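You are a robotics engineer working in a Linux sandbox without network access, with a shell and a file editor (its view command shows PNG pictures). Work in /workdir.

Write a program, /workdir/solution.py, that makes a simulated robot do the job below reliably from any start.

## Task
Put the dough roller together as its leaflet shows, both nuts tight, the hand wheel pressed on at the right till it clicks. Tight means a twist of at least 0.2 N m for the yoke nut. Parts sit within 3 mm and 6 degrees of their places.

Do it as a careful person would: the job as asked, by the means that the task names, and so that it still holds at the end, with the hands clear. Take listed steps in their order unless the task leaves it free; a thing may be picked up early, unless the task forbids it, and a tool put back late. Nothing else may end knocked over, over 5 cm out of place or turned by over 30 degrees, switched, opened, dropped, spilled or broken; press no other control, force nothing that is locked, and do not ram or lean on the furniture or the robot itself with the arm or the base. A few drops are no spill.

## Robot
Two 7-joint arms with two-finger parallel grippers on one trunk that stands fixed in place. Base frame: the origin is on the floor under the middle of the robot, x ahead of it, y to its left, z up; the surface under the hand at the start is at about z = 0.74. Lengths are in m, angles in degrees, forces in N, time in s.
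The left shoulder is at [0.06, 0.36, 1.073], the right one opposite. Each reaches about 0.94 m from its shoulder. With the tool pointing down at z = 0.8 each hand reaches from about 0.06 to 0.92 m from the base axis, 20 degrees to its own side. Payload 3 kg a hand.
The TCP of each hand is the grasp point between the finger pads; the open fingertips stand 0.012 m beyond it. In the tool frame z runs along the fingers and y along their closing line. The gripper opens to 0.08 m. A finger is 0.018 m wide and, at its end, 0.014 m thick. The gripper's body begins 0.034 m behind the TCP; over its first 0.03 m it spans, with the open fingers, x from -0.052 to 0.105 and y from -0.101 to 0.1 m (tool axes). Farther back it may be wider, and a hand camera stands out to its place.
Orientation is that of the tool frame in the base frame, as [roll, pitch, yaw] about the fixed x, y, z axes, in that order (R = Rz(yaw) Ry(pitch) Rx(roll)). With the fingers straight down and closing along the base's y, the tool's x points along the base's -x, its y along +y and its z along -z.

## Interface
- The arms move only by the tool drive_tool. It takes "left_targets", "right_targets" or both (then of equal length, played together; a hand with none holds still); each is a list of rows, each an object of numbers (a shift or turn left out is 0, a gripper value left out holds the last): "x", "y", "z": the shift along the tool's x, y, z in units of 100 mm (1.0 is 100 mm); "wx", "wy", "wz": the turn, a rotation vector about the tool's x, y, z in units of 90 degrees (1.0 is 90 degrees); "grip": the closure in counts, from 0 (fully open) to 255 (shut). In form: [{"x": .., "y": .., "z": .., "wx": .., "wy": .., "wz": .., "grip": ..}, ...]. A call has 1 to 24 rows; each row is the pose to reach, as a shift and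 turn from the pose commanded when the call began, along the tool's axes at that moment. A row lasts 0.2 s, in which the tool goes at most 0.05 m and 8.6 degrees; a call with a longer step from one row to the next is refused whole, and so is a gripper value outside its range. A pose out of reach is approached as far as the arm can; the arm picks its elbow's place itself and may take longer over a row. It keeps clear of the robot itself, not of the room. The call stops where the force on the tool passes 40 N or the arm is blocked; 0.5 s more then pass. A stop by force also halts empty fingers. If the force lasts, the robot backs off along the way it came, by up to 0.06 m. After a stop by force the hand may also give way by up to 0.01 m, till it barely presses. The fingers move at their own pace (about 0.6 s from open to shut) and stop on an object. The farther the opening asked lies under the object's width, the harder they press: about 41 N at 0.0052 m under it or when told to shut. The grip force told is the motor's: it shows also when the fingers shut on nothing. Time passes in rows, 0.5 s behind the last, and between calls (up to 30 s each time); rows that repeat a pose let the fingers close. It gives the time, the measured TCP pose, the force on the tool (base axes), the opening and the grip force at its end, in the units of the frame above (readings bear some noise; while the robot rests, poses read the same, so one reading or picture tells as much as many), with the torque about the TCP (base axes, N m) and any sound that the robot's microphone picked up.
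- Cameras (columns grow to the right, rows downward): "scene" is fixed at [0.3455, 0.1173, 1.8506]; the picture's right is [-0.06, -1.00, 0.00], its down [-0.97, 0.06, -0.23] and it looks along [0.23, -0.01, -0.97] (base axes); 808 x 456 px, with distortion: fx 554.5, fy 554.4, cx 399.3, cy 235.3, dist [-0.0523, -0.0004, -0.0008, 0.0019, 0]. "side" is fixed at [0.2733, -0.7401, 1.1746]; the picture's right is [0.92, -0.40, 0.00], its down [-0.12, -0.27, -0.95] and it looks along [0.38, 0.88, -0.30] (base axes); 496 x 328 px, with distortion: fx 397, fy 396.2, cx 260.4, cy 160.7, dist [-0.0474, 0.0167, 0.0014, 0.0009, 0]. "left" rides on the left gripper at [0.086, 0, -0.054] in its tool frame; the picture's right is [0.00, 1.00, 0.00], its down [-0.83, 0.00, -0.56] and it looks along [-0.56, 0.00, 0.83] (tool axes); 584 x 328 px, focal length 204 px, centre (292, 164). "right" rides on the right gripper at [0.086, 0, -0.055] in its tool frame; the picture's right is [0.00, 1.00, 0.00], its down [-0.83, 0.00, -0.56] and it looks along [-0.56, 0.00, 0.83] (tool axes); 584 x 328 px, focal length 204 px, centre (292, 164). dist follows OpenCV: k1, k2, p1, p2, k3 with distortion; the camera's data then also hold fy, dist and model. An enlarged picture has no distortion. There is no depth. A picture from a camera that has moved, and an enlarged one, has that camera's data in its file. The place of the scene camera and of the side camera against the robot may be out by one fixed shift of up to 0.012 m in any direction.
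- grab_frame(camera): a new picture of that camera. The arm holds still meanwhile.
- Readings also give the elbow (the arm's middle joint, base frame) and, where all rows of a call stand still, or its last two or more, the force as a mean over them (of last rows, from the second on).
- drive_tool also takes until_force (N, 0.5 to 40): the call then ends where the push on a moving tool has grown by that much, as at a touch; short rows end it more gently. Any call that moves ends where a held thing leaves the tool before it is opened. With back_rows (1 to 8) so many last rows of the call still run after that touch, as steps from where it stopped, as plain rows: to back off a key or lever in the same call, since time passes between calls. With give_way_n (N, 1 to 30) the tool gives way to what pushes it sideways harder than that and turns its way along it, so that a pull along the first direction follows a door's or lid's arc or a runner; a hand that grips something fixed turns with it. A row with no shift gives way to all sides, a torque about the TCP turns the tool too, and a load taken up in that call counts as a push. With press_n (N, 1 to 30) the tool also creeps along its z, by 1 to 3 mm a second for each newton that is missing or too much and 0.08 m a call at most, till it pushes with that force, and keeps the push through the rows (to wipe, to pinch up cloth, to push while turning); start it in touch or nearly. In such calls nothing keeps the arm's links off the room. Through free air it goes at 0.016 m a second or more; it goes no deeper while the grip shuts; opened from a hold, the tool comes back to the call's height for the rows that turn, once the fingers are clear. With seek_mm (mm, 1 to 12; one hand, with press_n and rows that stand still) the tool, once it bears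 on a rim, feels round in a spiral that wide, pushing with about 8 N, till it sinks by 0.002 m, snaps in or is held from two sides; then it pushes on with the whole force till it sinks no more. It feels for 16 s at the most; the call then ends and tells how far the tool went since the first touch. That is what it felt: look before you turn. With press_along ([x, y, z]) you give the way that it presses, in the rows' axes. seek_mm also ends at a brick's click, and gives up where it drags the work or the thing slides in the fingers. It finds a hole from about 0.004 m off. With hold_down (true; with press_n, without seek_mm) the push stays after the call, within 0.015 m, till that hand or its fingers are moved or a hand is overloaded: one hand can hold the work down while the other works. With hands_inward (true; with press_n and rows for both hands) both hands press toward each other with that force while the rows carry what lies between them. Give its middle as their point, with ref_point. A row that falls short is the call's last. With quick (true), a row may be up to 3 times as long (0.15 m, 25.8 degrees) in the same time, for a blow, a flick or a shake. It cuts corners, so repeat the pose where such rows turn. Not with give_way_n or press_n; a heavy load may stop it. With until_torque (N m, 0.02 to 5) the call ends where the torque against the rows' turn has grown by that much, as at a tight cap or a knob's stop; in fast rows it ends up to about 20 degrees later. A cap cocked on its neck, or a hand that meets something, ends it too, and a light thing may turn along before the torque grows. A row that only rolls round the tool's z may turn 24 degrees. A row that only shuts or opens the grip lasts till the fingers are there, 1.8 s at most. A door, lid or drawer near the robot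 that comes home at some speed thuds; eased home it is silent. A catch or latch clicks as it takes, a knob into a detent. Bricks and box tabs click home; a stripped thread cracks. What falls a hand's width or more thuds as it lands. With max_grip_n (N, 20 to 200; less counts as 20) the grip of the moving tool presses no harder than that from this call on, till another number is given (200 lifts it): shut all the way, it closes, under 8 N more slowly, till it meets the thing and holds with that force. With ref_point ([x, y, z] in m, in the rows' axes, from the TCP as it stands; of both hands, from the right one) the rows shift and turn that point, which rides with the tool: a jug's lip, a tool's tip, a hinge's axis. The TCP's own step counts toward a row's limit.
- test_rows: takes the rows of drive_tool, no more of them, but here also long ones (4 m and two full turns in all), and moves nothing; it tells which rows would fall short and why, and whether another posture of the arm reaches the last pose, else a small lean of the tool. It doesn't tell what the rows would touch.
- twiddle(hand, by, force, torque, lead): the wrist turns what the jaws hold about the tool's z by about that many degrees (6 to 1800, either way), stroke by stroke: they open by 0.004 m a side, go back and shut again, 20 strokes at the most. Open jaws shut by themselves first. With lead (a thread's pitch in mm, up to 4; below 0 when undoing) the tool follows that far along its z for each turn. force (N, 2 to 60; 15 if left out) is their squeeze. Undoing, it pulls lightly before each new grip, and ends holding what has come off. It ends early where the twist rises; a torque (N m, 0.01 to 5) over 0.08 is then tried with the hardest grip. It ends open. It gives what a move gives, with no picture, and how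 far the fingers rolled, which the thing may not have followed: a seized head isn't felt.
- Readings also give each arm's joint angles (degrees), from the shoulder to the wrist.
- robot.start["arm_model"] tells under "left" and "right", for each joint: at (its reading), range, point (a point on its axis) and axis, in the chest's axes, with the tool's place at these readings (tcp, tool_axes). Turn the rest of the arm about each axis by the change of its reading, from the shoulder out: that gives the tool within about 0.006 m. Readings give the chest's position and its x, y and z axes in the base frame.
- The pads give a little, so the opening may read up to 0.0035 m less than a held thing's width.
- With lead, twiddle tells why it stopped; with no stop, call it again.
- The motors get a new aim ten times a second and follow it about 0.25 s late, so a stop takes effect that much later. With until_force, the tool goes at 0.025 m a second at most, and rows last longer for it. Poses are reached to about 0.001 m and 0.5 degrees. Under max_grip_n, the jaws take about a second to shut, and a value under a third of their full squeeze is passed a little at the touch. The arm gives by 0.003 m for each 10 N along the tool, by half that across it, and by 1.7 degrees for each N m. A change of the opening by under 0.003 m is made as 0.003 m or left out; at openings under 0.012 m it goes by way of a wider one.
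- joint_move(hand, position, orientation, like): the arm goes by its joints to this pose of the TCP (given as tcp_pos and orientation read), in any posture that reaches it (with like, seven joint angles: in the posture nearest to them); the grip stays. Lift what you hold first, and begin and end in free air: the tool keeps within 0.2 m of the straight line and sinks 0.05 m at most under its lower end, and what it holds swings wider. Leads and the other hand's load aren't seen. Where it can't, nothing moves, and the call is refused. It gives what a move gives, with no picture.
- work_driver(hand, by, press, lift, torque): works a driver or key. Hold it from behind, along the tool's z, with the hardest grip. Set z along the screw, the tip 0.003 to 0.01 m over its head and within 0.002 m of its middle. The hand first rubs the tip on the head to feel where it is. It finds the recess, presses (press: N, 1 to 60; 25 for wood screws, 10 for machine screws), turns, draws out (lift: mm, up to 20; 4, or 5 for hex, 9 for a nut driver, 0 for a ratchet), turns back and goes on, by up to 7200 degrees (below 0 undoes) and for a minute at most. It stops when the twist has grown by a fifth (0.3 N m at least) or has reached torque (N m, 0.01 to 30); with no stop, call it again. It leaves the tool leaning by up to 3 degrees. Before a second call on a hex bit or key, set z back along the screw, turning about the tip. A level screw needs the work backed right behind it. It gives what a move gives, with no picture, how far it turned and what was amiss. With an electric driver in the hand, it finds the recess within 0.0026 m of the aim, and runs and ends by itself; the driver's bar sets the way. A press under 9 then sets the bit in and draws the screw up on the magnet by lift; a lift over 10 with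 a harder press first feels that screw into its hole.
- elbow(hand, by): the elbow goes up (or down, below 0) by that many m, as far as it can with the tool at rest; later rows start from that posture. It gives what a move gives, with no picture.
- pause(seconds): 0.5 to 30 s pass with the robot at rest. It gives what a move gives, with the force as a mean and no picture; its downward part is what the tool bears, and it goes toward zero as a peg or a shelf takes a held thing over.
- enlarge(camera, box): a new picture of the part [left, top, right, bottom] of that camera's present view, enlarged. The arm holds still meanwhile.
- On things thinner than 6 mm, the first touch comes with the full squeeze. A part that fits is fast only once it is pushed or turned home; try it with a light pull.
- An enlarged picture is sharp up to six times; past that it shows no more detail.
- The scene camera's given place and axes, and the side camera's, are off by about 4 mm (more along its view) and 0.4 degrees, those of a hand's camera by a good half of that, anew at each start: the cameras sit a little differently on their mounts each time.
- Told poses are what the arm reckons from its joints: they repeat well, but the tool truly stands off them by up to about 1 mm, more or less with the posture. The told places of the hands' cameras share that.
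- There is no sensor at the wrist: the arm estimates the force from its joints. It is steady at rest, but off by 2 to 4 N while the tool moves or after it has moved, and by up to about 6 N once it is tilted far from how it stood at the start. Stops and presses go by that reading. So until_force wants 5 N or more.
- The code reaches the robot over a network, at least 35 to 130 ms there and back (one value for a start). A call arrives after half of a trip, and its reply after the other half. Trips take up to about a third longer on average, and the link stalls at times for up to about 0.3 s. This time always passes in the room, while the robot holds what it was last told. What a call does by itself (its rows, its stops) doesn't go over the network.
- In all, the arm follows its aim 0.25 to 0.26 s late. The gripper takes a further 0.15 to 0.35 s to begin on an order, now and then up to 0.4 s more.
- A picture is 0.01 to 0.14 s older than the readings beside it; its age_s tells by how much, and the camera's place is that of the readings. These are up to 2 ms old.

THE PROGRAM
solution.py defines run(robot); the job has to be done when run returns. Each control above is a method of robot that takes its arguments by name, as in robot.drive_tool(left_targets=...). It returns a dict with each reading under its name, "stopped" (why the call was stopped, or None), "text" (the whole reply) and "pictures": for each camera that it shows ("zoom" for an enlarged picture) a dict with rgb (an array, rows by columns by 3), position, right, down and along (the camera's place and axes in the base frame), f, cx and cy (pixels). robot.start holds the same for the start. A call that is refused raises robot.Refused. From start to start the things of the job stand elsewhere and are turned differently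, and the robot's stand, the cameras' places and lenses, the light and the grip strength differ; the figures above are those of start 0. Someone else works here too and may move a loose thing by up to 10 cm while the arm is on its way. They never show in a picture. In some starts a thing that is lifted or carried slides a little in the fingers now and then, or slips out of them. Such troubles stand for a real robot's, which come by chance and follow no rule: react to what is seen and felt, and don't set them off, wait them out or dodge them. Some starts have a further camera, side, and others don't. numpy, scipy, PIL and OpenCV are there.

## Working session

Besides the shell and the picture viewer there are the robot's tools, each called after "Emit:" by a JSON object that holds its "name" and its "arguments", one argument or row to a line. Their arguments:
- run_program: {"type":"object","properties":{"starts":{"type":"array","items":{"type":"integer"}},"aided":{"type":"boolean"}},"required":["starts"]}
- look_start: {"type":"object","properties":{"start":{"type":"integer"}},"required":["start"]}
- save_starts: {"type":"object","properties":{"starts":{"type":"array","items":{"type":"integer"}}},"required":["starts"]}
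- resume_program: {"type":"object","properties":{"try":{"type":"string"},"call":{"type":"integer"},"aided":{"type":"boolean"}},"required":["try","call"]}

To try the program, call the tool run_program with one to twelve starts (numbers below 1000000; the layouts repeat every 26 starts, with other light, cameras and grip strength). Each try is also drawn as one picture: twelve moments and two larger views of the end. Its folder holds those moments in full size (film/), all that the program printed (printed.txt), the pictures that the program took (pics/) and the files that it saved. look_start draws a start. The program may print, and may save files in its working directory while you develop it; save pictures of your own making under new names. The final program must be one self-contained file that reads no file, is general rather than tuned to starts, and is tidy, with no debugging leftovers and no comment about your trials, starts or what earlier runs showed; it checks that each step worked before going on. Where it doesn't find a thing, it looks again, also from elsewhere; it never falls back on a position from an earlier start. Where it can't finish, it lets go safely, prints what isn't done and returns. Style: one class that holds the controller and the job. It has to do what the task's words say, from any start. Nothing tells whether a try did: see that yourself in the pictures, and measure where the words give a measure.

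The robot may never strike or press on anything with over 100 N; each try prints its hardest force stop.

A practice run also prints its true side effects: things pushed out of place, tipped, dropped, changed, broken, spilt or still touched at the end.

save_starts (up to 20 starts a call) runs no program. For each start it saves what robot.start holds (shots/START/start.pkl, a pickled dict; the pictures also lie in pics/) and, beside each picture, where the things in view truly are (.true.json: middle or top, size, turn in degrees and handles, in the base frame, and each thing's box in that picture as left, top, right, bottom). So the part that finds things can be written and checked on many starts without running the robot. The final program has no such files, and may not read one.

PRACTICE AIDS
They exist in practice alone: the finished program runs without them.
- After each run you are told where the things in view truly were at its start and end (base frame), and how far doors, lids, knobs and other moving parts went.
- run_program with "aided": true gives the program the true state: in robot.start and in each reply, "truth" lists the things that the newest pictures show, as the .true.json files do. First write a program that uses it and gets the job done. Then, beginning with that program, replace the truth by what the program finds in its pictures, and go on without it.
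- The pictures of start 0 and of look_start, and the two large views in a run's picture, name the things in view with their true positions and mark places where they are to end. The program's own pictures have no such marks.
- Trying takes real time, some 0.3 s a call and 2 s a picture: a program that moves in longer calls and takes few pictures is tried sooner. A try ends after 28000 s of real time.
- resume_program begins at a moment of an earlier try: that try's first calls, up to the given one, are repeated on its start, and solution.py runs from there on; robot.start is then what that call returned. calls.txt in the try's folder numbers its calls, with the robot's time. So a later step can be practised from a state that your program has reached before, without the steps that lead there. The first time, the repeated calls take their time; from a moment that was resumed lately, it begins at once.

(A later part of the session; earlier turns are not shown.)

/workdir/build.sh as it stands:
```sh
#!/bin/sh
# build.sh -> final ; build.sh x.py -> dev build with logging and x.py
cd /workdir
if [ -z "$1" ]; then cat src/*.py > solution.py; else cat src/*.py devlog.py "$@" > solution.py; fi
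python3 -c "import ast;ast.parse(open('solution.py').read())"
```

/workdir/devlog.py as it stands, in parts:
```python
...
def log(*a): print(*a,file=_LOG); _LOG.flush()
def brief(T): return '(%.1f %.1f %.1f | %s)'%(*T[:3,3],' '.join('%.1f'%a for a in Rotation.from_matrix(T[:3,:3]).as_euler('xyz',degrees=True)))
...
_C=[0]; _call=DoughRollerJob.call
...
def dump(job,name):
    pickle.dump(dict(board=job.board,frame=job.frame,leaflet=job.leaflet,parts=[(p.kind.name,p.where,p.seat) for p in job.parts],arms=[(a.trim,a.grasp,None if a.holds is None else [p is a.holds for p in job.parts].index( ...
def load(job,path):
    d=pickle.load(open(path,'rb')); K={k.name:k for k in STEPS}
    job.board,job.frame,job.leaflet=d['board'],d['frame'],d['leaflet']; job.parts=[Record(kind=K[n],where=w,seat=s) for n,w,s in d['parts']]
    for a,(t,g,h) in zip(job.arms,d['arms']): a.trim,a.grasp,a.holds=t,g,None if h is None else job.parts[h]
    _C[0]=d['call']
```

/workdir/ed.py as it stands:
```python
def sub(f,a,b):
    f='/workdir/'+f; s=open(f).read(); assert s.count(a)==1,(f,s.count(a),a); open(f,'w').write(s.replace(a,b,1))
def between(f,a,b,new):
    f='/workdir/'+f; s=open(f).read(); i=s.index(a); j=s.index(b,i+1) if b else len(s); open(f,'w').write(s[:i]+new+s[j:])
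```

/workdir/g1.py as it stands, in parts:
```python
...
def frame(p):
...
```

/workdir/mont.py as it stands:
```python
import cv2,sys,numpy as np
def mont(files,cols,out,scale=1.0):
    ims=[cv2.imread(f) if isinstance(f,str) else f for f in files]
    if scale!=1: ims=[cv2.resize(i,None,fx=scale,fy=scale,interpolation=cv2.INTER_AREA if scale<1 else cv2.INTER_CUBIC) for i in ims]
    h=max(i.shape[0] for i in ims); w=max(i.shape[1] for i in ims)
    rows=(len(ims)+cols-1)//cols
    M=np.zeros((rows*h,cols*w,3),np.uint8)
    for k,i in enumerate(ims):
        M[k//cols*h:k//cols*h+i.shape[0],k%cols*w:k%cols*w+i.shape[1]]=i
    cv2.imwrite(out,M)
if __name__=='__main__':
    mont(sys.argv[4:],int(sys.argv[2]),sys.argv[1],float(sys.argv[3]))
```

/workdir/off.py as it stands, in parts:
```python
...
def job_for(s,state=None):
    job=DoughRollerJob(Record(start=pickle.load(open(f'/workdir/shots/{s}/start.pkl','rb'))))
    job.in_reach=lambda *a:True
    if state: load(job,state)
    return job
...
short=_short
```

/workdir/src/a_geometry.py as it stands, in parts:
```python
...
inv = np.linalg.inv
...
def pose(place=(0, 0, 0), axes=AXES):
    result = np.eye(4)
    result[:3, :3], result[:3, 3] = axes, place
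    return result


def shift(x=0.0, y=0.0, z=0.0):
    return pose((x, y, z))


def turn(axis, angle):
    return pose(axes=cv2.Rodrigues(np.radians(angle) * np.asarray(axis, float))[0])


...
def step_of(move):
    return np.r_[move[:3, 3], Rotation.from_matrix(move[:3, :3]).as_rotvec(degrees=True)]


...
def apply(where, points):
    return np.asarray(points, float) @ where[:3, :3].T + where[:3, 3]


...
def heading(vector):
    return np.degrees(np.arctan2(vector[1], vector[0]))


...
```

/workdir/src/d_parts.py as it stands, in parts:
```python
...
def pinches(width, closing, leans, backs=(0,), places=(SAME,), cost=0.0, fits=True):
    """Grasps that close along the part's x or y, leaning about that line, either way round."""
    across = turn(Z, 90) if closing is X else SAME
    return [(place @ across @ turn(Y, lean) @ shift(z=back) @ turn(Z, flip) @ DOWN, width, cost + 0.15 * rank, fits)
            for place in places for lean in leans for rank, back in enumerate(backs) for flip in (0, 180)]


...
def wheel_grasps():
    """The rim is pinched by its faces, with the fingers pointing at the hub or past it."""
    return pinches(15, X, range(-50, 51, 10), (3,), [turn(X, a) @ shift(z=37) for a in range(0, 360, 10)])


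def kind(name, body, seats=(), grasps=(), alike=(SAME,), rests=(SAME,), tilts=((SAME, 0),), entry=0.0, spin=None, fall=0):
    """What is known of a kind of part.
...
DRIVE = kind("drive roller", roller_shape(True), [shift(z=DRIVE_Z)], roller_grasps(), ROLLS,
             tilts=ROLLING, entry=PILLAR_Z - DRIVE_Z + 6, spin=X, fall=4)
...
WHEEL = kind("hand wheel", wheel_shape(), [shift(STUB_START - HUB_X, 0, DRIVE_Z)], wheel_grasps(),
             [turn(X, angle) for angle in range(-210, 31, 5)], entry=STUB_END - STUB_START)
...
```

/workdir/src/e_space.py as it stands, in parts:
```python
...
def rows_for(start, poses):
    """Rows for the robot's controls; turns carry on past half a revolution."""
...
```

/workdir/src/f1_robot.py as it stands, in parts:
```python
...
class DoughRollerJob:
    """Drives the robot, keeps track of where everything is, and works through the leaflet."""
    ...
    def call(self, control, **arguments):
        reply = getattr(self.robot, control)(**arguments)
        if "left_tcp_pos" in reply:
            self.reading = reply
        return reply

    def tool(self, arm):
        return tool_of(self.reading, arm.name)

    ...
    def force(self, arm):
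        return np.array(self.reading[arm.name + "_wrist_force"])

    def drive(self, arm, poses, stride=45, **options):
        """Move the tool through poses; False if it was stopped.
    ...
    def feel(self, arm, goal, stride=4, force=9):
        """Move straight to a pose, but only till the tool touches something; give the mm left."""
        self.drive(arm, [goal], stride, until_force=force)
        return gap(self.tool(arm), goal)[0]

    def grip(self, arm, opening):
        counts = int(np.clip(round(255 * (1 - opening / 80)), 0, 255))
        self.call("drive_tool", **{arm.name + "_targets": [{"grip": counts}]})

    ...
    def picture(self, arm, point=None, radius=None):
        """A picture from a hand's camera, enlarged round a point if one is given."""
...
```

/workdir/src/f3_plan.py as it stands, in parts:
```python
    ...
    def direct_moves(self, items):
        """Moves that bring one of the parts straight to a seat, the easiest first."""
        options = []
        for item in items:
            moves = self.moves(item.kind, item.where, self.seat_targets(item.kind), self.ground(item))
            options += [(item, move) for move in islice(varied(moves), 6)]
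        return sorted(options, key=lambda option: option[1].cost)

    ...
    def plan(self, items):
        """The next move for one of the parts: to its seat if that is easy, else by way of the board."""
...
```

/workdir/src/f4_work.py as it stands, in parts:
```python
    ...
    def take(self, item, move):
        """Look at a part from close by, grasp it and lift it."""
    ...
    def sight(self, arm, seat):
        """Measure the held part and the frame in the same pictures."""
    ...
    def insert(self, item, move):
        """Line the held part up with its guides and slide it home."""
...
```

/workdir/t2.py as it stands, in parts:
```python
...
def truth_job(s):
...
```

View /workdir/runs/011_start2/film.png

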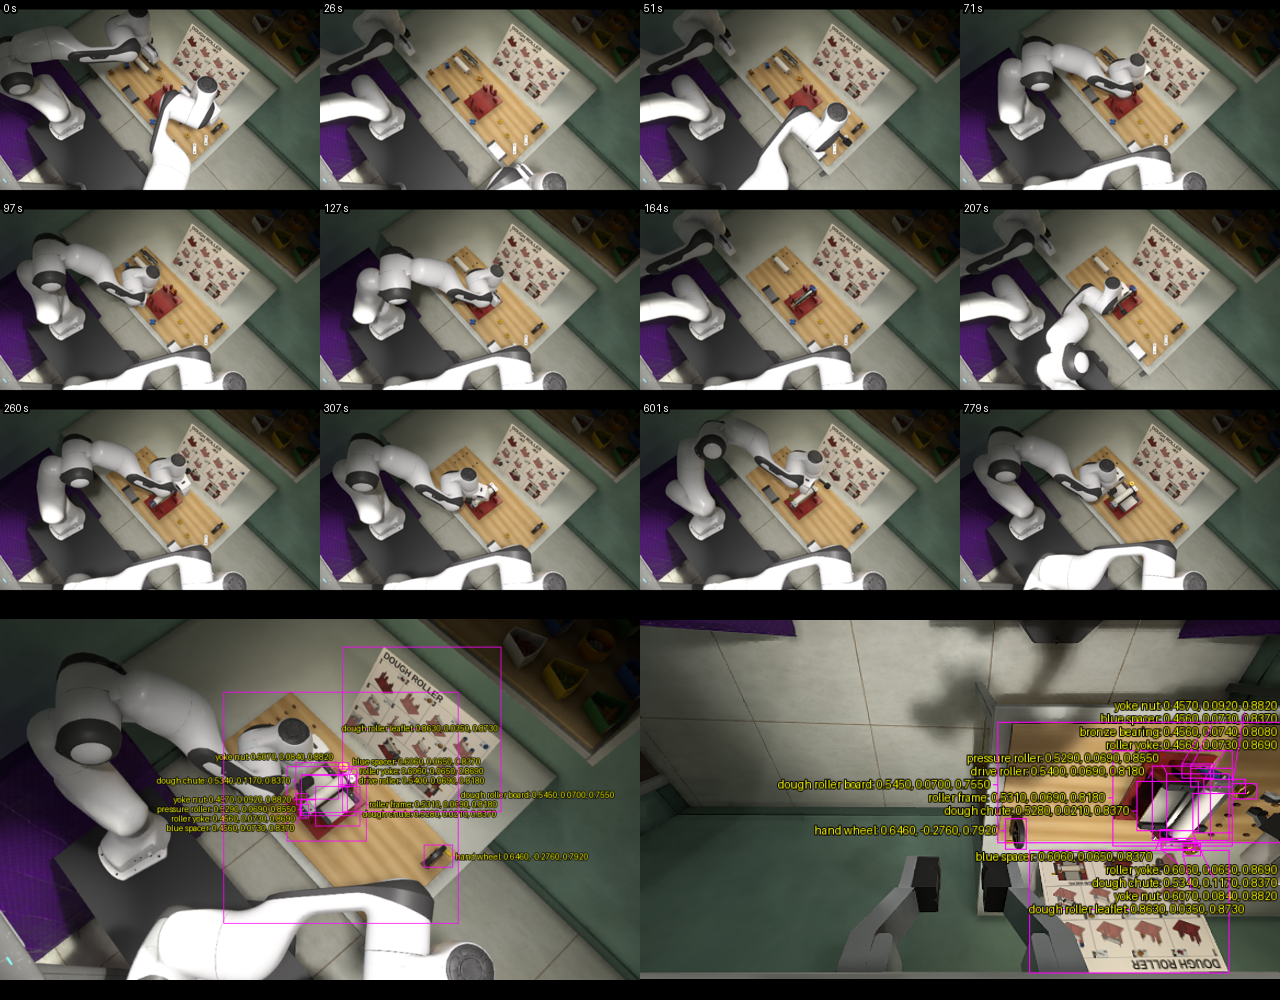

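```bash
cd /workdir; grep -n "insert.*yoke\|insert.*nut\|insert.*chute" runs/011_start2/log.txt | cut -c1-80; awk '/> insert.*nut/{c++} c==1' runs/011_start2/log.txt | head -50 | cut -c1-600; ls runs/011_start2 | grep -v fit
```

```text
212:> insert #183 t252 <yoke (470.0 -260.3 757.9 | -0.0 -0.0 -44.4)> <move left 
239:> insert #204 t279 <yoke (552.6 -269.6 758.0 | -0.0 -0.1 131.8)> <move left 
266:> insert #225 t303 <nut (518.1 -88.7 759.0 | -0.0 0.0 95.0)> <move left cost
323:> insert #250 t530 <nut (492.6 -178.6 759.0 | 0.0 0.0 111.0)> <move left cos
380:> insert #278 t739 <chute (412.3 240.8 758.8 | 0.1 0.1 84.9)> <move right co
407:> insert #300 t769 <chute (387.8 -201.0 759.1 | -0.2 -0.0 -91.6)> <move left
> insert #225 t303 <nut (518.1 -88.7 759.0 | -0.0 0.0 95.0)> <move left cost 0.0 lift 0.0 open 44 grasp (0.0 0.0 8.0 | 180.0 0.0 -20.0) seat S(-75.0 19.2 129.6 | 0.0 0.0 60.0)>
 < travel True cpu 0.1 left (457.3 92.9 907.0 | 179.9 0.1 36.5)
 > sight #227 t306 left (-75.0 19.2 129.6 | 0.0 0.0 60.0)
    fit036 nut 0.59 (456.7 92.8 899.6 | -0.0 -0.1 56.4) d [-0.48  0.39  0.88 -0.14 -0.17  0.  ] n1
    fit037 frame 0.62 (530.3 69.9 752.4 | 0.1 0.0 -3.4) d [-0.78  0.4   0.18  0.02 -0.02  0.03] n1
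 < sight True cpu 0.2
      ! 231 drive_tool left stopped in row 4 (left hand): the force on the tool changed by as much as was asked; the commanded pose now lies on the row's line, as far along as the tool got stopped in row 4 (left hand): the force on the tool changed by as much as was asked; the commanded pose now lies on the row's line, as far along as the tool got
      . 231 drive_tool {'until_force': 9} (456.9 93.0 895.6 | 179.9 0.2 36.3) F [0.9, -0.1, 0.3] T [0.0, 0.09, 0.11] w 26.5
      feel left 4.4 [ 0.17  0.43 -4.34]
< insert True cpu 0.2
      ! 232 twiddle left None fingers rolled: 980.0 / strokes: 6
      . 232 twiddle {'hand': 'left', 'by': 1800, 'lead': 1.0, 'torque': 0.3} (456.7 92.6 892.9 | -179.7 0.2 -43.3) F [0.6, -0.5, 1.2] T [-0.1, 0.07, 0.12] w 41.8
time: 372.5
left_tcp_pos: [0.4567, 0.0926, 0.8929]
left_orientation: [-179.7, 0.2, -43.3]
left_wrist_force: [0.6, -0.5, 1.2]
left_mean force: [0.65, -0.44, 1.24]
left_torque: [-0.1, 0.07, 0.12]
left_width: 0.0418
left_grasp_force: 0.0
left_joint angles: [8.6, 6.5, 24.9, 141.5, -5.5, 32.9, -185.2]
left_elbow: [0.1631, 0.3091, 1.3789]
right_tcp_pos: [0.3302, -0.4191, 1.1699]
right_orientation: [-179.9, 0.0, -179.7]
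right_wrist_force: [1.1, 2.2, -1.3]
right_mean force: [1.14, 2.23, -1.32]
right_torque: [-0.08, 0.07, -0.1]
right_width: 0.0296
right_grasp_force: 0.0
right_joint angles: [-50.2, -59.6, 24.5, 146.8, 20.9, 90.3, -37.4]
right_elbow: [-0.064, -0.1581, 1.2979]
chest position: [-0.0001, 0.0, 1.0731]
chest axes: [[1.0, 0.0, 0.0], [0.0, 1.0, 0.0], [0.0, 0.0, 1.0]]
fingers rolled: 980.0
strokes: 6
      ! 234 twiddle left None fingers rolled: 900.0 / strokes: 6
      . 234 twiddle {'hand': 'left', 'by': 1800, 'lead': 1.0, 'torque': 0.3} (456.2 92.8 892.1 | -179.8 -0.3 -43.5) F [-0.2, 0.2, 0.5] T [0.07, -0.04, 0.13] w 41.4

      ! 236 twiddle left the twist at the wrist rose to the torque asked for fingers rolled: 762.0 / strokes: 7 / stopped: the twist at the wrist rose to the torque asked for
      . 236 twiddle {'hand': 'left', 'by': 1800, 'lead': 1.0, 'torque': 0.3} (455.7 93.1 891.6 | 180.0 -0.4 154.6) F [1.1, -0.9, 1.6] T [0.18, 0.3, 0.08] w 41.6

> let_go #237 t515 left
      . 238 drive_tool {} (455.7 93.0 891.6 | 180.0 -0.4 154.6) F [1.0, -0.9, 1.5] T [0.2, 0.28, 0.1] w 47.7
< let_go None cpu 0.0
    fit038 nut 0.73 (456.0 93.7 882.1 | -0.2 0.3 56.6) d [-0.04  0.71  0.06 -0.23  0.29  0.  ] n1
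> plan #240 t518 [<nut (493.0 -180.0 759.0 | 0.0 0.0 111.0)>]
< plan [<nut (493.0 -180.0 759.0 | 0.0 0.0 111.0)>, <move left cost 0.0 lift 0.0 open 44 grasp (0.0 0.0 8.0 | 180.0 0.0 -0.0) seat S(75.0 19.2 129.6 | 0.0 0.0 20.0)>] cpu 0.3
> take #241 t518 <nut (493.0 -180.0 759.0 | 0.0 0.0 111.0)> <move left cost 0.0 lift 0.0 open 44 grasp (0.0 0.0 8.0 | 180.0 0.0 -0.0) seat S(75.0 19.2 129.6 | 0.0 0.0 20.0)>
      . 242 drive_tool {} (455.7 93.5 941.6 | 180.0 -0.4 154.6) F [0.5, -0.2, 0.3] T [0.21, 0.1, 0.04] w 57.5
 < travel True cpu 0.1 left (493.0 -180.0 837.0 | 180.0 0.0 111.0)
calls.txt
film
film.png
log.txt
nut232_0.jpg
nut234_1.jpg
nut236_2.jpg
nut257_0.jpg
nut259_1.jpg
nut261_2.jpg
pics
printed.txt
solution.py
state030.pkl
state052.pkl
state074.pkl
state094.pkl
state114.pkl
state151.pkl
state173.pkl
state194.pkl
state215.pkl
state231.pkl
state240.pkl
state256.pkl
state265.pkl
state288.pkl
state310.pkl
```

```bash
cd /workdir; sed -n '212,262p;323,420p' runs/011_start2/log.txt | grep -v "^left_\|^right_\|^chest\|^time" | grep "fit\|feel\|!\|insert" | cut -c1-210; python3 mont.py v/m.png 3 0.8 runs/011_start2/nut*.jpg
```

```text
> insert #183 t252 <yoke (470.0 -260.3 757.9 | -0.0 -0.0 -44.4)> <move left cost 0.0 lift 0.0 open 76 grasp (0.0 0.0 8.0 | 180.0 0.0 180.0) seat S(75.0 0.0 116.6 | 0.0 0.0 180.0)>
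    fit028 yoke 0.74 (605.0 66.5 899.1 | 0.5 1.1 176.7) d [ 0.27 -0.28 -0.31  0.61  0.76  0.08] n1
    fit029 frame 0.60 (530.3 70.1 752.8 | 0.1 0.0 -3.4) d [ 0.54 -0.58 -0.36 -0.11  0.06 -0.15] n1
      feel left 0.7 [-0.65  0.21 -0.16]
      feel left 1.2 [-0.35 -0.05 -1.16]
< insert True cpu 0.3
    fit030 yoke 0.85 (605.1 65.6 869.1 | 0.0 -0.2 176.4) d [ 0.17 -0.02 -0.29  0.07 -0.2  -0.24] n1
    fit031 yoke 0.81 (552.6 -269.6 758.0 | -0.0 -0.1 131.8) d [ 1.36 -0.64  0.02 -0.02 -0.08 -0.15] n3
      feel left 1.2 [0.58 0.99 0.48]
> insert #204 t279 <yoke (552.6 -269.6 758.0 | -0.0 -0.1 131.8)> <move left cost 0.9 lift 0.0 open 76 grasp (2.6 0.0 9.7 | 180.0 15.0 0.0) seat S(-75.0 0.0 116.6 | 0.0 0.0 0.0)>
    fit032 yoke 0.90 (454.8 74.4 898.6 | -0.1 -0.3 -3.4) d [-0.27  0.15  0.07 -0.07 -0.31 -0.11] n1
    fit033 frame 0.67 (531.1 69.5 752.2 | 0.0 0.1 -3.4) d [ 0.82 -0.58 -0.63 -0.02  0.   -0.05] n1
      feel left 0.4 [-0.19  0.31 -0.21]
      feel left 1.5 [ 0.19  0.45 -1.41]
< insert True cpu 0.3
    fit034 yoke 0.85 (456.0 73.7 869.1 | 0.0 -0.6 -3.1) d [-0.33 -0.16  0.2  -0.04 -0.66  0.3 ] n1
    fit035 nut 0.65 (518.1 -88.7 759.0 | -0.0 0.0 95.0) d [ 2.19 -0.65  0.03 -0.    0.03 -8.  ] n2
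> insert #250 t530 <nut (492.6 -178.6 759.0 | 0.0 0.0 111.0)> <move left cost 0.0 lift 0.0 open 44 grasp (0.0 0.0 8.0 | 180.0 0.0 -0.0) seat S(75.0 19.2 129.6 | 0.0 0.0 20.0)>
    fit040 nut 0.57 (606.4 85.4 899.2 | -0.9 -0.3 17.0) d [-0.31  0.15  0.3  -0.82 -0.34  0.  ] n1
    fit041 frame 0.66 (530.0 70.0 751.8 | 0.1 0.1 -3.4) d [-0.29  0.04 -0.58  0.03  0.03  0.05] n1
      ! 256 drive_tool left stopped in row 4 (left hand): the force on the tool changed by as much as was asked; the commanded pose now lies on the row's line, as far along as the tool got stopped in row 4 (lef
      feel left 4.2 [-0.    0.02 -4.25]
< insert True cpu 0.3
      ! 257 twiddle left None fingers rolled: 990.0 / strokes: 7
      ! 259 twiddle left None fingers rolled: 900.0 / strokes: 6
      ! 261 twiddle left the twist at the wrist rose to the torque asked for fingers rolled: 313.0 / strokes: 5 / stopped: the twist at the wrist rose to the torque asked for
    fit042 nut 0.62 (606.1 85.0 881.5 | 0.5 0.4 16.6) d [ 0.07  0.53  0.15  0.4   0.34 -0.  ] n1
    fit043 chute 0.88 (412.3 240.8 758.8 | 0.1 0.1 84.9) d [ 0.77  0.73 -0.19  0.11  0.1  -0.14] n3
      feel left 0.8 [-0.19 -0.73  0.04]
> insert #278 t739 <chute (412.3 240.8 758.8 | 0.1 0.1 84.9)> <move right cost 0.3 lift 0.0 open 30 grasp (-52.0 16.0 9.3 | 180.0 0.0 90.0) seat S(0.0 -48.0 84.7 | 0.0 0.0 180.0)>
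    fit044 chute 0.79 (526.7 22.7 855.3 | -0.2 0.0 176.2) d [ 0.39 -0.59 -0.26 -0.03  0.04 -0.2 ] n1
    fit045 frame 0.60 (530.4 70.2 752.2 | 0.1 -0.0 -3.1) d [ 0.35  0.27  0.37  0.01 -0.1   0.22] n1
      feel left 0.1 [-0.03  0.02  0.12]
      feel left 1.0 [-0.03  0.03 -0.98]
< insert True cpu 0.3
    fit046 chute 0.75 (527.6 22.4 836.5 | 0.4 -0.2 177.4) d [ 0.08 -0.29 -0.27  0.53 -0.25  0.57] n1
    fit047 chute 0.85 (387.8 -201.0 759.1 | -0.2 -0.0 -91.6) d [-0.93 -1.21  0.1  -0.16 -0.03  0.44] n3
      feel left 0.9 [ 0.14  0.33 -0.78]
> insert #300 t769 <chute (387.8 -201.0 759.1 | -0.2 -0.0 -91.6)> <move left cost 0.3 lift 0.0 open 30 grasp (-52.0 16.0 9.3 | 180.0 0.0 90.0) seat S(0.0 48.0 84.7 | 0.0 0.0 0.0)>
    fit048 chute 0.74 (532.5 119.2 855.4 | -0.2 -0.1 -3.1) d [ 0.35  0.96 -0.17 -0.03  0.03  0.04] n1
    fit049 frame 0.69 (530.4 70.2 752.4 | 0.1 -0.0 -3.2) d [-0.02  0.03  0.25 -0.03  0.03 -0.06] n1
      feel left 0.3 [-0.18 -0.16  0.25]
      feel left 1.1 [-0.58 -0.08 -0.95]
< insert True cpu 0.3
```

View /workdir/v/m.png

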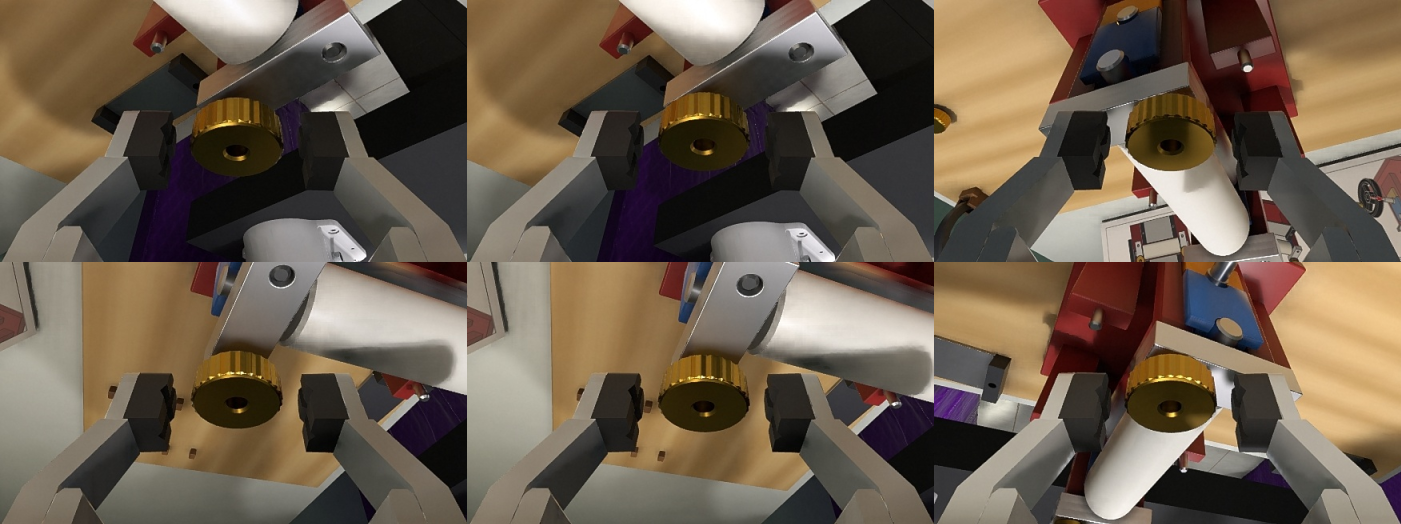

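```bash
cd /workdir; cat > t4.py <<'E'
from t2 import *
for s in range(13):
    job=truth_job(s); b=inv(job.board)
    g=lambda k:[p for p in job.parts if p.kind is k]
    print(s,'frame',job.frame[:2,3].round(),'yaw %.0f'%heading(job.frame[:,0]),'onboard',(b@job.frame)[:2,3].round(),'%.0f'%heading((b@job.frame)[:,0]),'board',job.board[:2,3].round(),'%.0f'%heading(job.board[:,1]),'drive',g(DRIVE)[0].where[:2,3].round(),'hub',apply(job.frame,(110,0,0))[:2].round(),'sh',job.arms[0].shoulder.round(),job.arms[1].shoulder.round(),len(job.parts))
E
python3 t4.py
```

```text
0 frame [687.  64.] yaw 141 onboard [ 6. 42.] -129 board [645.  70.] 0 drive [765. 345.] hub [602. 133.] sh [  60.  360. 1073.] [  60. -360. 1073.] 13
1 frame [668.  -4.] yaw -135 onboard [ 1. 30.] -0 board [647.  18.] -45 drive [926. 127.] hub [590. -82.] sh [  60.  360. 1073.] [  60. -360. 1073.] 13
2 frame [531.  69.] yaw -3 onboard [  1. -14.] 87 board [545.  70.] 0 drive [665. 345.] hub [641.  63.] sh [  60.  360. 1073.] [  60. -360. 1073.] 13
3 frame [ 657. -204.] yaw 136 onboard [-0. 63.] -89 board [ 612. -159.] -45 drive [891. -50.] hub [ 578. -128.] sh [  60.  360. 1073.] [  60. -360. 1073.] 13
4 frame [687. -14.] yaw -60 onboard [-6. 51.] 75 board [647.  18.] -45 drive [926. 127.] hub [ 742. -109.] sh [  60.  360. 1073.] [  60. -360. 1073.] 13
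5 frame [475. 420.] yaw -90 onboard [ 0. 30.] 0 board [445. 420.] 0 drive [565. 695.] hub [475. 310.] sh [  60.  360. 1073.] [  60. -360. 1073.] 13
6 frame [413. 382.] yaw 5 onboard [  1. -29.] 95 board [442. 383.] 0 drive [562. 658.] hub [523. 392.] sh [  60.  360. 1073.] [  60. -360. 1073.] 13
7 frame [ 616. -103.] yaw 38 onboard [57. 63.] 173 board [612. -18.] -45 drive [891.  91.] hub [703. -35.] sh [  60.  360. 1073.] [  60. -360. 1073.] 13
8 frame [506. 404.] yaw -177 onboard [-34.  61.] -87 board [445. 370.] 0 drive [565. 645.] hub [396. 398.] sh [  60.  360. 1073.] [  60. -360. 1073.] 13
9 frame [668.  -4.] yaw -135 onboard [ 1. 30.] -0 board [647.  18.] -45 drive [926. 127.] hub [590. -82.] sh [  60.  360. 1073.] [  60. -360. 1073.] 13
10 frame [668.  -4.] yaw -135 onboard [ 1. 30.] -0 board [647.  18.] -45 drive [926. 127.] hub [590. -82.] sh [  60.  360. 1073.] [  60. -360. 1073.] 13
11 frame [675.  70.] yaw -90 onboard [ 0. 30.] 0 board [645.  70.] 0 drive [765. 345.] hub [675. -40.] sh [  60.  360. 1073.] [  60. -360. 1073.] 13
12 frame [525. 420.] yaw -90 onboard [ 0. 30.] 0 board [495. 420.] 0 drive [615. 695.] hub [525. 310.] sh [  60.  360. 1073.] [  60. -360. 1073.] 13
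```

```bash
cd /workdir; python3 - <<'E'
from ed import *
between('src/d_parts.py','def wheel_grasps():','def kind(','''def wheel_grasps():
    """By the handle, or by the faces of the rim with the fingers pointing at the hub or past it."""
    return [*pinches(11, Y, range(-40, 41, 8), (5, 8), [shift(22, 35) @ turn(X, roll) for roll in range(-45, 46, 15)]),
            *pinches(15, X, range(-50, 51, 10), (3,), [turn(X, a) @ shift(z=37) for a in range(0, 360, 10)])]


''')
E
cat > t5.py <<'E'
from off import *
job=job_for(2,'runs/011_start2/state310.pkl'); job.make_way=lambda a:None
w=[p for p in job.parts if p.kind is WHEEL]
for it,m in job.direct_moves(w): print(short(m),m.width)
E
python3 t5.py; cat runs/011_start2/calls.txt | tail -3
```

```text
<move right cost 0.3 lift 0.0 open 27 grasp (22.7 36.3 4.8 | 164.9 7.7 -2.1) seat S(101.8 0.0 66.7 | 30.0 0.0 0.0)> 11
<move right cost 0.7 lift 0.0 open 27 grasp (23.4 35.0 4.8 | 180.0 16.0 0.0) seat S(101.8 0.0 66.7 | 20.0 0.0 0.0)> 11
<move right cost 0.7 lift 0.0 open 27 grasp (22.0 39.0 6.9 | 150.0 0.0 0.0) seat S(101.8 0.0 66.7 | 30.0 0.0 0.0)> 11
<move right cost 0.9 lift 0.0 open 27 grasp (23.4 35.0 4.8 | 180.0 -16.0 180.0) seat S(101.8 0.0 66.7 | 20.0 0.0 0.0)> 11
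<move right cost 1.4 lift 0.0 open 27 grasp (22.7 36.3 4.8 | -164.9 -7.7 177.9) seat S(101.8 0.0 66.7 | 25.0 0.0 0.0)> 11
<move right cost 1.8 lift 0.0 open 27 grasp (22.0 35.0 8.0 | 180.0 0.0 180.0) seat S(101.8 0.0 66.7 | 15.0 0.0 0.0)> 11
308 778.1 s drive_tool
309 779.3 s drive_tool
310 779.3 s enlarge
```

```bash
cd /workdir; cat > x3.py <<'E'
def snap(job,arm,name,pt=None,r=60):
    cv2.imwrite(name+'.jpg',job.picture(arm,job.tool(arm)[:3,3] if pt is None else pt,r).rgb[...,::-1])
def run(robot):
    job=DoughRollerJob(robot); load(job,'/workdir/runs/011_start2/state310.pkl')
    for a in job.arms:
        st=pickle.load(open('/workdir/shots/2/start.pkl','rb'))
    item,move=job.plan([p for p in job.parts if p.kind is WHEEL])
    if not job.take(item,move): return
    arm=move.arm; snap(job,arm,'a')
    job.insert(item,move); snap(job,arm,'b'); dump(job,'state%03d.pkl'%_C[0])
    for f in (10,15,20):
        goal=job.frame@shift(-6)@move.seat@arm.grasp
        job.feel(arm,goal,1.0,f); job.call('pause',seconds=0.5,) 
        job.sight(arm,move.seat); log('wheel in frame',brief(inv(job.frame)@job.tool(arm)@inv(arm.grasp)))
    snap(job,arm,'c')
E
python3 - <<'E'
from ed import *
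sub('x3.py',"""    job=DoughRollerJob(robot); load(job,'/workdir/runs/011_start2/state310.pkl')
    for a in job.arms:
        st=pickle.load(open('/workdir/shots/2/start.pkl','rb'))
""","    job=resume(robot,2,'/workdir/runs/011_start2/state310.pkl')\n")
open('devlog.py','a').write('''def resume(robot,s,path):
    job=DoughRollerJob(Record(start=pickle.load(open('/workdir/shots/%d/start.pkl'%s,'rb')))); job.robot=robot; load(job,path)
    job.call('pause',seconds=0.5)
    for a in job.arms: a.aim=job.tool(a)
    return job
''')
E
./build.sh x3.py
```

```text
(no output)
```

Emit:
{"name": "resume_program", "arguments": {
  "try": "011_start2",
  "call": 310
}}

```text
start 2: the program ran to its end; ended at 816 s after 34 calls; force stops 0; side effects: sheeter wheel is still touched; picture: runs/012_start2/film.png
truly, at the start (base frame, m): roller frame middle [0.531, 0.069, 0.818], turned -3.0 degrees; drive roller middle [0.665, 0.336, 0.772], turned 0.0 degrees; pressure roller middle [0.595, 0.345, 0.772], turned 0.0 degrees; bronze bearing middle [0.616, 0.196, 0.763], turned 28.0 degrees; blue spacer middle [0.523, 0.403, 0.77], turned -27.0 degrees; roller yoke middle [0.553, -0.271, 0.758], turned 132.0 degrees; dough chute middle [0.413, 0.24, 0.759], turned 85.0 degrees; bronze bearing middle [0.415, 0.439, 0.763], turned 0.0 degrees; blue spacer middle [0.396, 0.013, 0.77], turned -137.0 degrees; roller yoke middle [0.47, -0.262, 0.758], turned -44.0 degrees; dough chute middle [0.389, -0.202, 0.759], turned -92.0 degrees; yoke nut middle [0.518, -0.091, 0.759], turned 103.0 degrees; yoke nut middle [0.493, -0.18, 0.759], turned 111.0 degrees; hand wheel middle [0.646, -0.276, 0.792], turned 180.0 degrees; dough roller board middle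 [0.545, 0.07, 0.755], turned -90.0 degrees; roast peanut dish middle [0.852, -0.109, 1.389], turned -90.0 degrees
truly, at the end (base frame, m): roller frame middle [0.531, 0.069, 0.818], turned -3.0 degrees; drive roller middle [0.538, 0.068, 0.819], turned -92.0 degrees; pressure roller middle [0.529, 0.068, 0.855], turned 87.0 degrees; bronze bearing middle [0.605, 0.065, 0.808], turned -4.0 degrees; blue spacer middle [0.606, 0.064, 0.837], turned -3.0 degrees; roller yoke middle [0.456, 0.073, 0.869], turned -3.0 degrees; dough chute middle [0.528, 0.021, 0.837], turned 177.0 degrees; bronze bearing middle [0.455, 0.073, 0.808], turned 177.0 degrees; blue spacer middle [0.455, 0.073, 0.838], turned -3.0 degrees; roller yoke middle [0.606, 0.065, 0.869], turned 176.0 degrees; dough chute middle [0.534, 0.117, 0.837], turned -3.0 degrees; yoke nut middle [0.457, 0.092, 0.882], turned 55.0 degrees; yoke nut middle [0.607, 0.084, 0.882], turned 9.0 degrees; hand wheel middle [0.64, 0.063, 0.819], turned 86.0 degrees; dough roller board middle [0.545, 0.07, 0.755], turned -90.0 degrees; dough roller leaflet middle [0.863, 0.035, 0.873], turned -88.0 degrees
```

```bash
cd /workdir; cat runs/012_start2/log.txt | cut -c1-250; python3 mont.py v/m.png 3 0.9 runs/012_start2/{a,b,c}.jpg runs/012_start2/fit00{1,2,3}.jpg
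```

```text
      . 311 pause {'seconds': 0.5} (330.7 -419.5 1171.1 | -179.9 -0.1 -179.8) F [1.2, 0.4, -1.9] T [-0.03, 0.2, 0.05] w 19.3
> plan #311 t780 [<hand wheel (646.0 -266.0 792.0 | 0.0 0.0 -90.0)>]
< plan [<hand wheel (646.0 -266.0 792.0 | 0.0 0.0 -90.0)>, <move right cost 0.3 lift 0.0 open 27 grasp (22.7 36.3 4.8 | 164.9 7.7 -2.1) seat S(101.8 0.0 66.7 | 30.0 0.0 0.0)>] cpu 1.4
> take #313 t785 <hand wheel (646.0 -266.0 792.0 | 0.0 0.0 -90.0)> <move right cost 0.3 lift 0.0 open 27 grasp (22.7 36.3 4.8 | 164.9 7.7 -2.1) seat S(101.8 0.0 66.7 | 30.0 0.0 0.0)>
      . 314 drive_tool {} (330.8 -419.5 1171.0 | -179.9 -0.1 -179.8) F [1.5, 0.8, 0.0] T [-0.02, 0.15, -0.03] w 41.4
 < travel True cpu 0.1 right (700.4 -288.7 864.4 | 164.9 7.7 -92.1)
    fit001 hand wheel 0.55 (646.3 -268.7 791.7 | -0.0 0.1 -90.4) d [ 2.65  0.28 -0.28 -0.03  0.11 -0.36] n2
 < locate True cpu 0.1 right <hand wheel (646.3 -268.7 791.7 | -0.0 0.1 -90.4)>
      . 318 drive_tool {} (700.5 -290.1 863.9 | 164.6 7.9 -92.3) F [1.7, -0.2, -0.2] T [0.07, 0.17, 0.04] w 27.3
      . 320 drive_tool {'until_force': 9} (682.9 -291.2 796.2 | 165.0 7.6 -92.7) F [1.5, 1.0, -0.3] T [-0.02, 0.15, -0.01] w 27.3
      feel left 0.7 [-0.46 -0.41  0.24]
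      . 321 drive_tool {} (682.9 -291.2 796.0 | 165.1 7.6 -92.2) F [1.7, 0.5, -0.2] T [0.01, 0.2, 0.0] w 10.9
< take True cpu 0.2
> insert #323 t798 <hand wheel (646.3 -268.7 791.7 | -0.0 0.1 -90.4)> <move right cost 0.3 lift 0.0 open 27 grasp (22.7 36.3 4.8 | 164.9 7.7 -2.1) seat S(101.8 0.0 66.7 | 30.0 0.0 0.0)>
 < travel True cpu 0.1 right (681.9 90.8 841.2 | -164.5 7.4 -1.0)
 > sight #325 t802 right (101.8 0.0 66.7 | 30.0 0.0 0.0)
    fit002 hand wheel 0.50 (657.3 63.9 817.9 | 29.7 -1.5 -3.7) d [-0.48  0.18 -0.89 -0.55 -1.42  0.34] n1
    fit003 frame 0.45 (530.8 69.1 751.4 | 0.1 0.0 -3.2) d [ 0.5  -1.13 -1.04  0.02  0.03  0.04] n1
 < sight True cpu 0.2
      . 329 drive_tool {'until_force': 9} (668.6 89.7 841.1 | -163.8 8.8 -0.6) F [3.0, 0.5, 0.9] T [0.01, 0.25, -0.04] w 10.7
      feel left 0.8 [-0.47  0.12 -0.63]
      . 330 drive_tool {'until_force': 9} (658.6 89.4 841.3 | -163.7 8.6 -0.5) F [9.9, 2.3, -0.2] T [0.05, 0.16, 0.21] w 10.9
      feel left 2.8 [-2.5   0.97 -0.83]
< insert True cpu 0.3
      ! 332 drive_tool right stopped in row 6 (right hand): the force on the tool changed by as much as was asked; the commanded pose now lies on the row's line, as far along as the tool got stopped in row 6 (right hand): the force on the tool change
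      . 332 drive_tool {'until_force': 10} (658.3 89.6 841.7 | -163.9 8.4 -0.4) F [7.3, 2.7, -0.8] T [0.03, 0.03, 0.11] w 10.9
      feel left 7.3 [-7.19  0.79 -1.23]
      . 333 pause {'seconds': 0.5} (658.3 90.5 841.2 | -164.0 8.5 -0.3) F [5.9, 0.9, 0.8] T [-0.05, 0.06, 0.11] w 10.9
> sight #333 t809 right (101.8 0.0 66.7 | 30.0 0.0 0.0)
    fit004 hand wheel 0.52 (633.5 63.3 818.6 | 29.5 -0.6 -3.0) d [-0.35 -0.03 -0.1  -0.5  -0.28  0.12] n1
    fit005 frame 0.57 (530.1 69.5 751.5 | 0.1 0.0 -3.0) d [-0.74  0.37  0.14  0.04  0.01  0.16] n1
< sight True cpu 0.2
wheel in frame (103.5 -0.6 67.1 | 29.4 -0.6 -0.0)
      ! 336 drive_tool right stopped in row 8 (right hand): the force on the tool changed by as much as was asked; the commanded pose now lies on the row's line, as far along as the tool got heard: snap / stopped in row 8 (right hand): the force on t
      . 336 drive_tool {'until_force': 15} (656.8 90.7 841.3 | -163.6 9.2 -0.3) F [4.5, 0.7, -0.4] T [0.09, 0.49, 0.18] w 10.9
      feel left 6.0 [-5.99  0.25 -0.45]
      . 337 pause {'seconds': 0.5} (656.9 90.8 841.2 | -163.5 9.4 -0.4) F [4.0, 1.1, -1.5] T [0.05, 0.41, 0.13] w 10.9
> sight #337 t813 right (101.8 0.0 66.7 | 30.0 0.0 0.0)
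    fit006 hand wheel 0.52 (631.2 63.9 818.5 | 29.6 0.6 -3.7) d [-0.46 -0.14 -0.24 -0.4  -0.07 -0.55] n1
    fit007 frame 0.58 (530.1 69.3 751.6 | 0.2 0.0 -3.0) d [-0.03 -0.15  0.04  0.02  0.01  0.05] n1
< sight True cpu 0.2
wheel in frame (101.2 -0.0 67.0 | 29.4 0.5 -0.8)
      . 340 drive_tool {'until_force': 20} (656.7 90.3 842.5 | -162.9 8.9 -0.1) F [18.4, 3.6, -1.6] T [0.1, 0.29, 0.03] w 10.9
      feel left 6.0 [-5.83  0.61 -1.06]
      . 341 pause {'seconds': 0.5} (656.7 90.3 842.5 | -162.8 8.9 0.0) F [18.2, 3.4, -1.6] T [0.13, 0.31, 0.02] w 10.9
> sight #341 t816 right (101.8 0.0 66.7 | 30.0 0.0 0.0)
    fit008 hand wheel 0.53 (631.0 63.8 819.4 | 30.2 0.2 -4.0) d [-0.33  0.26  0.1  -0.12 -0.2  -0.54] n1
    fit009 frame 0.59 (529.9 69.4 751.7 | 0.2 0.1 -2.9) d [-0.18  0.08  0.11  0.02  0.01  0.02] n1
< sight True cpu 0.2
wheel in frame (101.2 -0.3 67.9 | 30.0 0.1 -1.0)
```

View /workdir/v/m.png

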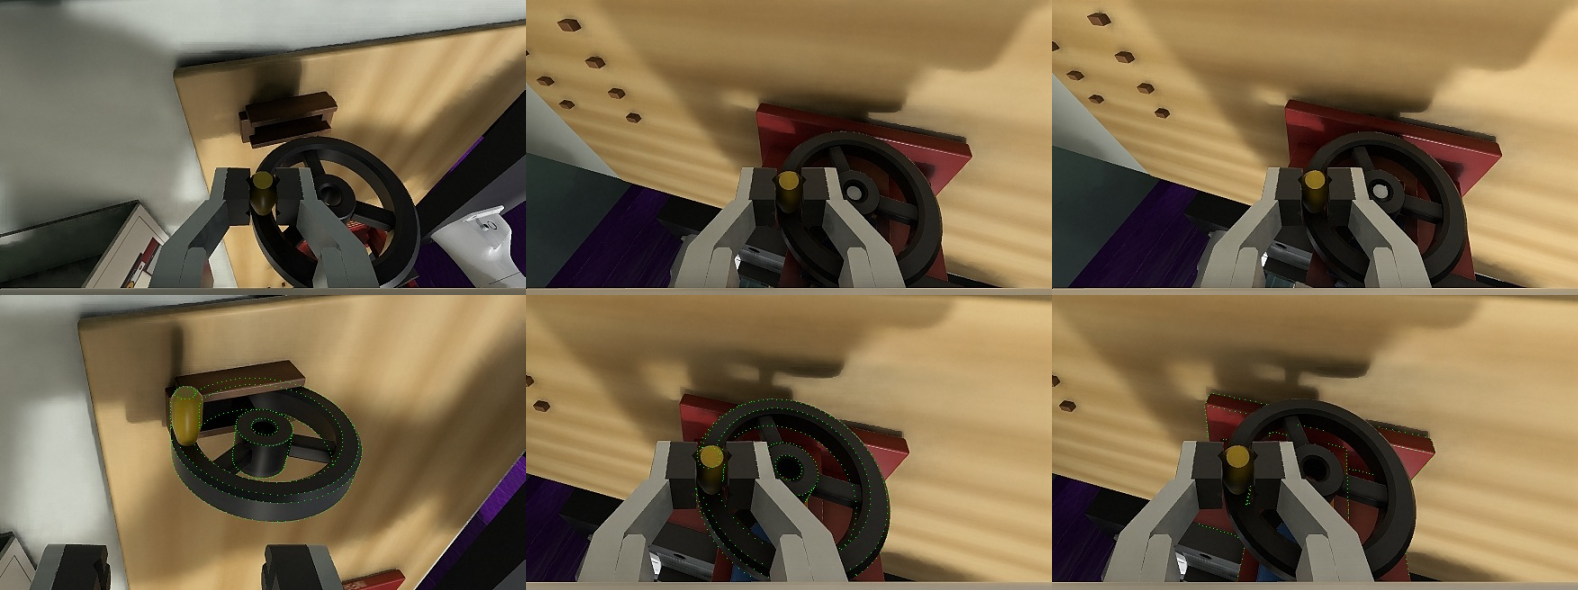

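```bash
cd /workdir; grep -h "heard" runs/012_start2/log.txt | cut -c200-; cat > x4.py <<'E'
def run(robot):
    job=resume(robot,2,'/workdir/runs/011_start2/state231.pkl'); arm=job.arms[0]
    def rep(r): log('   ',{k:v for k,v in r.items() if not k.startswith(('left','right','chest','text','pictures'))})
    def tight():
        job.grip(arm,0); job.call('pause',seconds=0.5); t0=job.reading['left_torque'][2]; a0=job.tool(arm)
        for k in range(4):
            job.drive(arm,[arm.aim@turn(Z,0.4)]); job.call('pause',seconds=0.5); log('   twist %.2f at %.1f'%(job.reading['left_torque'][2]-t0,step_of(inv(a0)@job.tool(arm))[5]))
        job.grip(arm,40)
    for tq in (0.3,0.45,0.6,0.9,1.5):
        r=job.call('twiddle',hand='left',by=360,lead=1.0,torque=tq); arm.aim=job.tool(arm); rep(r)
E
./build.sh x4.py
```

```text
nap / stopped in row 8 (right hand): the force on the tool changed by as much as was asked; the commanded pose now lies on the row's line, as far along as the tool got
```

Emit:
{"name": "resume_program", "arguments": {
  "try": "011_start2",
  "call": 237
}}

```text
start 2: the program ran to its end; ended at 701 s after 6 calls; force stops 0; side effects: none; picture: runs/013_start2/film.png
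truly, at the start (base frame, m): roller frame middle [0.531, 0.069, 0.818], turned -3.0 degrees; drive roller middle [0.665, 0.336, 0.772], turned 0.0 degrees; pressure roller middle [0.595, 0.345, 0.772], turned 0.0 degrees; bronze bearing middle [0.616, 0.196, 0.763], turned 28.0 degrees; blue spacer middle [0.523, 0.403, 0.77], turned -27.0 degrees; roller yoke middle [0.553, -0.271, 0.758], turned 132.0 degrees; dough chute middle [0.413, 0.24, 0.759], turned 85.0 degrees; bronze bearing middle [0.415, 0.439, 0.763], turned 0.0 degrees; blue spacer middle [0.396, 0.013, 0.77], turned -137.0 degrees; roller yoke middle [0.47, -0.262, 0.758], turned -44.0 degrees; dough chute middle [0.389, -0.202, 0.759], turned -92.0 degrees; yoke nut middle [0.518, -0.091, 0.759], turned 103.0 degrees; yoke nut middle [0.493, -0.18, 0.759], turned 111.0 degrees; hand wheel middle [0.646, -0.276, 0.792], turned 180.0 degrees; dough roller board middle [0.545, 0.07, 0.755], turned -90.0 degrees; roast peanut dish middle [0.852, -0.109, 1.389], turned -90.0 degrees
truly, at the end (base frame, m): roller frame middle [0.531, 0.069, 0.818], turned -3.0 degrees; drive roller middle [0.54, 0.069, 0.818], turned -93.0 degrees; pressure roller middle [0.529, 0.069, 0.855], turned 87.0 degrees; bronze bearing middle [0.605, 0.065, 0.808], turned -3.0 degrees; blue spacer middle [0.606, 0.065, 0.837], turned -3.0 degrees; roller yoke middle [0.456, 0.073, 0.869], turned -3.0 degrees; dough chute middle [0.413, 0.24, 0.759], turned 85.0 degrees; bronze bearing middle [0.456, 0.074, 0.808], turned 177.0 degrees; blue spacer middle [0.455, 0.073, 0.837], turned -3.0 degrees; roller yoke middle [0.606, 0.065, 0.869], turned 176.0 degrees; dough chute middle [0.389, -0.202, 0.759], turned -92.0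 degrees; yoke nut middle [0.457, 0.092, 0.882], turned 45.0 degrees; yoke nut middle [0.493, -0.18, 0.759], turned 111.0 degrees; hand wheel middle [0.646, -0.276, 0.792], turned 180.0 degrees; dough roller board middle [0.545, 0.07, 0.755], turned -90.0 degrees; dough roller leaflet middle [0.863, 0.035, 0.873], turned -88.0 degrees
```

```bash
cd /workdir; cat runs/013_start2/log.txt | cut -c1-250; grep -n "twiddle" runs/011_start2/calls.txt; cat runs/013_start2/calls.txt | tail -6
```

```text
      . 232 pause {'seconds': 0.5} (330.0 -419.4 1170.1 | -179.9 0.0 -179.7) F [1.4, 1.5, -1.4] T [-0.03, 0.19, 0.06] w 29.6
      ! 233 twiddle left None fingers rolled: 360.0 / strokes: 3
      . 233 twiddle {'hand': 'left', 'by': 360, 'lead': 1.0, 'torque': 0.3} (456.2 93.0 891.9 | 180.0 0.1 -25.2) F [0.4, -0.3, -0.2] T [0.18, 0.08, 0.26] w 41.6
    {'stopped': None, 'time': 540.7, 'fingers rolled': 360.0, 'strokes': 3}
      ! 234 twiddle left the twist at the wrist rose to the torque asked for fingers rolled: 327.0 / strokes: 5 / stopped: the twist at the wrist rose to the torque asked for
      . 234 twiddle {'hand': 'left', 'by': 360, 'lead': 1.0, 'torque': 0.45} (456.6 92.8 891.2 | -179.9 -0.1 2.1) F [0.4, -1.5, 0.2] T [0.16, 0.09, 0.13] w 40.9
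    {'stopped': 'the twist at the wrist rose to the torque asked for', 'time': 587.8, 'fingers rolled': 327.0, 'strokes': 5}
      ! 235 twiddle left the twist at the wrist rose to the torque asked for fingers rolled: 64.0 / strokes: 4 / stopped: the twist at the wrist rose to the torque asked for
      . 235 twiddle {'hand': 'left', 'by': 360, 'lead': 1.0, 'torque': 0.6} (456.5 92.4 891.2 | -179.9 -0.3 108.6) F [0.1, -0.1, 1.0] T [0.02, 0.08, 0.21] w 41.6
    {'stopped': 'the twist at the wrist rose to the torque asked for', 'time': 622.3, 'fingers rolled': 64.0, 'strokes': 4}
      ! 236 twiddle left None fingers rolled: 360.0 / strokes: 6
      . 236 twiddle {'hand': 'left', 'by': 360, 'lead': 1.0, 'torque': 0.9} (455.8 93.8 891.3 | -179.9 -0.7 108.7) F [0.5, -0.4, 2.1] T [0.15, 0.03, 0.09] w 42.0
    {'stopped': None, 'time': 663.8, 'fingers rolled': 360.0, 'strokes': 6}
      ! 237 twiddle left it turns too hard, or the strokes slip, at about 0.55 N m fingers rolled: 174.0 / strokes: 5 / stopped: it turns too hard, or the strokes slip, at about 0.55 N m
      . 237 twiddle {'hand': 'left', 'by': 360, 'lead': 1.0, 'torque': 1.5} (456.4 92.8 890.9 | -179.9 -0.4 80.2) F [0.2, 0.4, 1.3] T [0.18, -0.01, 0.14] w 41.6
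    {'stopped': 'it turns too hard, or the strokes slip, at about 0.55 N m', 'time': 700.7, 'fingers rolled': 174.0, 'strokes': 5}
232:232 372.5 s twiddle
234:234 438.4 s twiddle
236:236 515.4 s twiddle
257:257 601.4 s twiddle
259:259 666.0 s twiddle
261:261 714.7 s twiddle
238 516.5 s pause
239 540.7 s twiddle
240 587.8 s twiddle
241 622.3 s twiddle
242 663.8 s twiddle
243 700.7 s twiddle
```

```bash
cd /workdir; ls runs/012_start2/*.pkl | grep state; tail -12 runs/012_start2/calls.txt; cat > x4.py <<'E'
def run(robot):
    job=resume(robot,2,'/workdir/runs/012_start2/state331.pkl'); arm=job.arms[1]
    seat=WHEEL.seats[0]@turn(X,30)
    for k in range(10):
        r=job.call('drive_tool',right_targets=rows_for(arm.aim,[pose(-job.frame[:3,0]*1.5)@arm.aim]*3)); arm.aim=pose(-job.frame[:3,0]*1.5)@arm.aim
        log(k,brief(job.tool(arm)),job.force(arm),r['stopped'],[k for k in r if not k.startswith(('left','right','chest'))])
    job.sight(arm,seat); log('wheel in frame',brief(inv(job.frame)@job.tool(arm)@inv(arm.grasp)))
E
./build.sh x4.py
```

```text
runs/012_start2/state331.pkl
333 809.0 s pause
334 809.0 s enlarge
335 809.1 s grab_frame
336 811.6 s drive_tool
337 812.7 s pause
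338 812.7 s enlarge
339 812.8 s grab_frame
340 814.7 s drive_tool
341 815.7 s pause
342 815.8 s enlarge
343 815.8 s grab_frame
344 816.0 s enlarge
```

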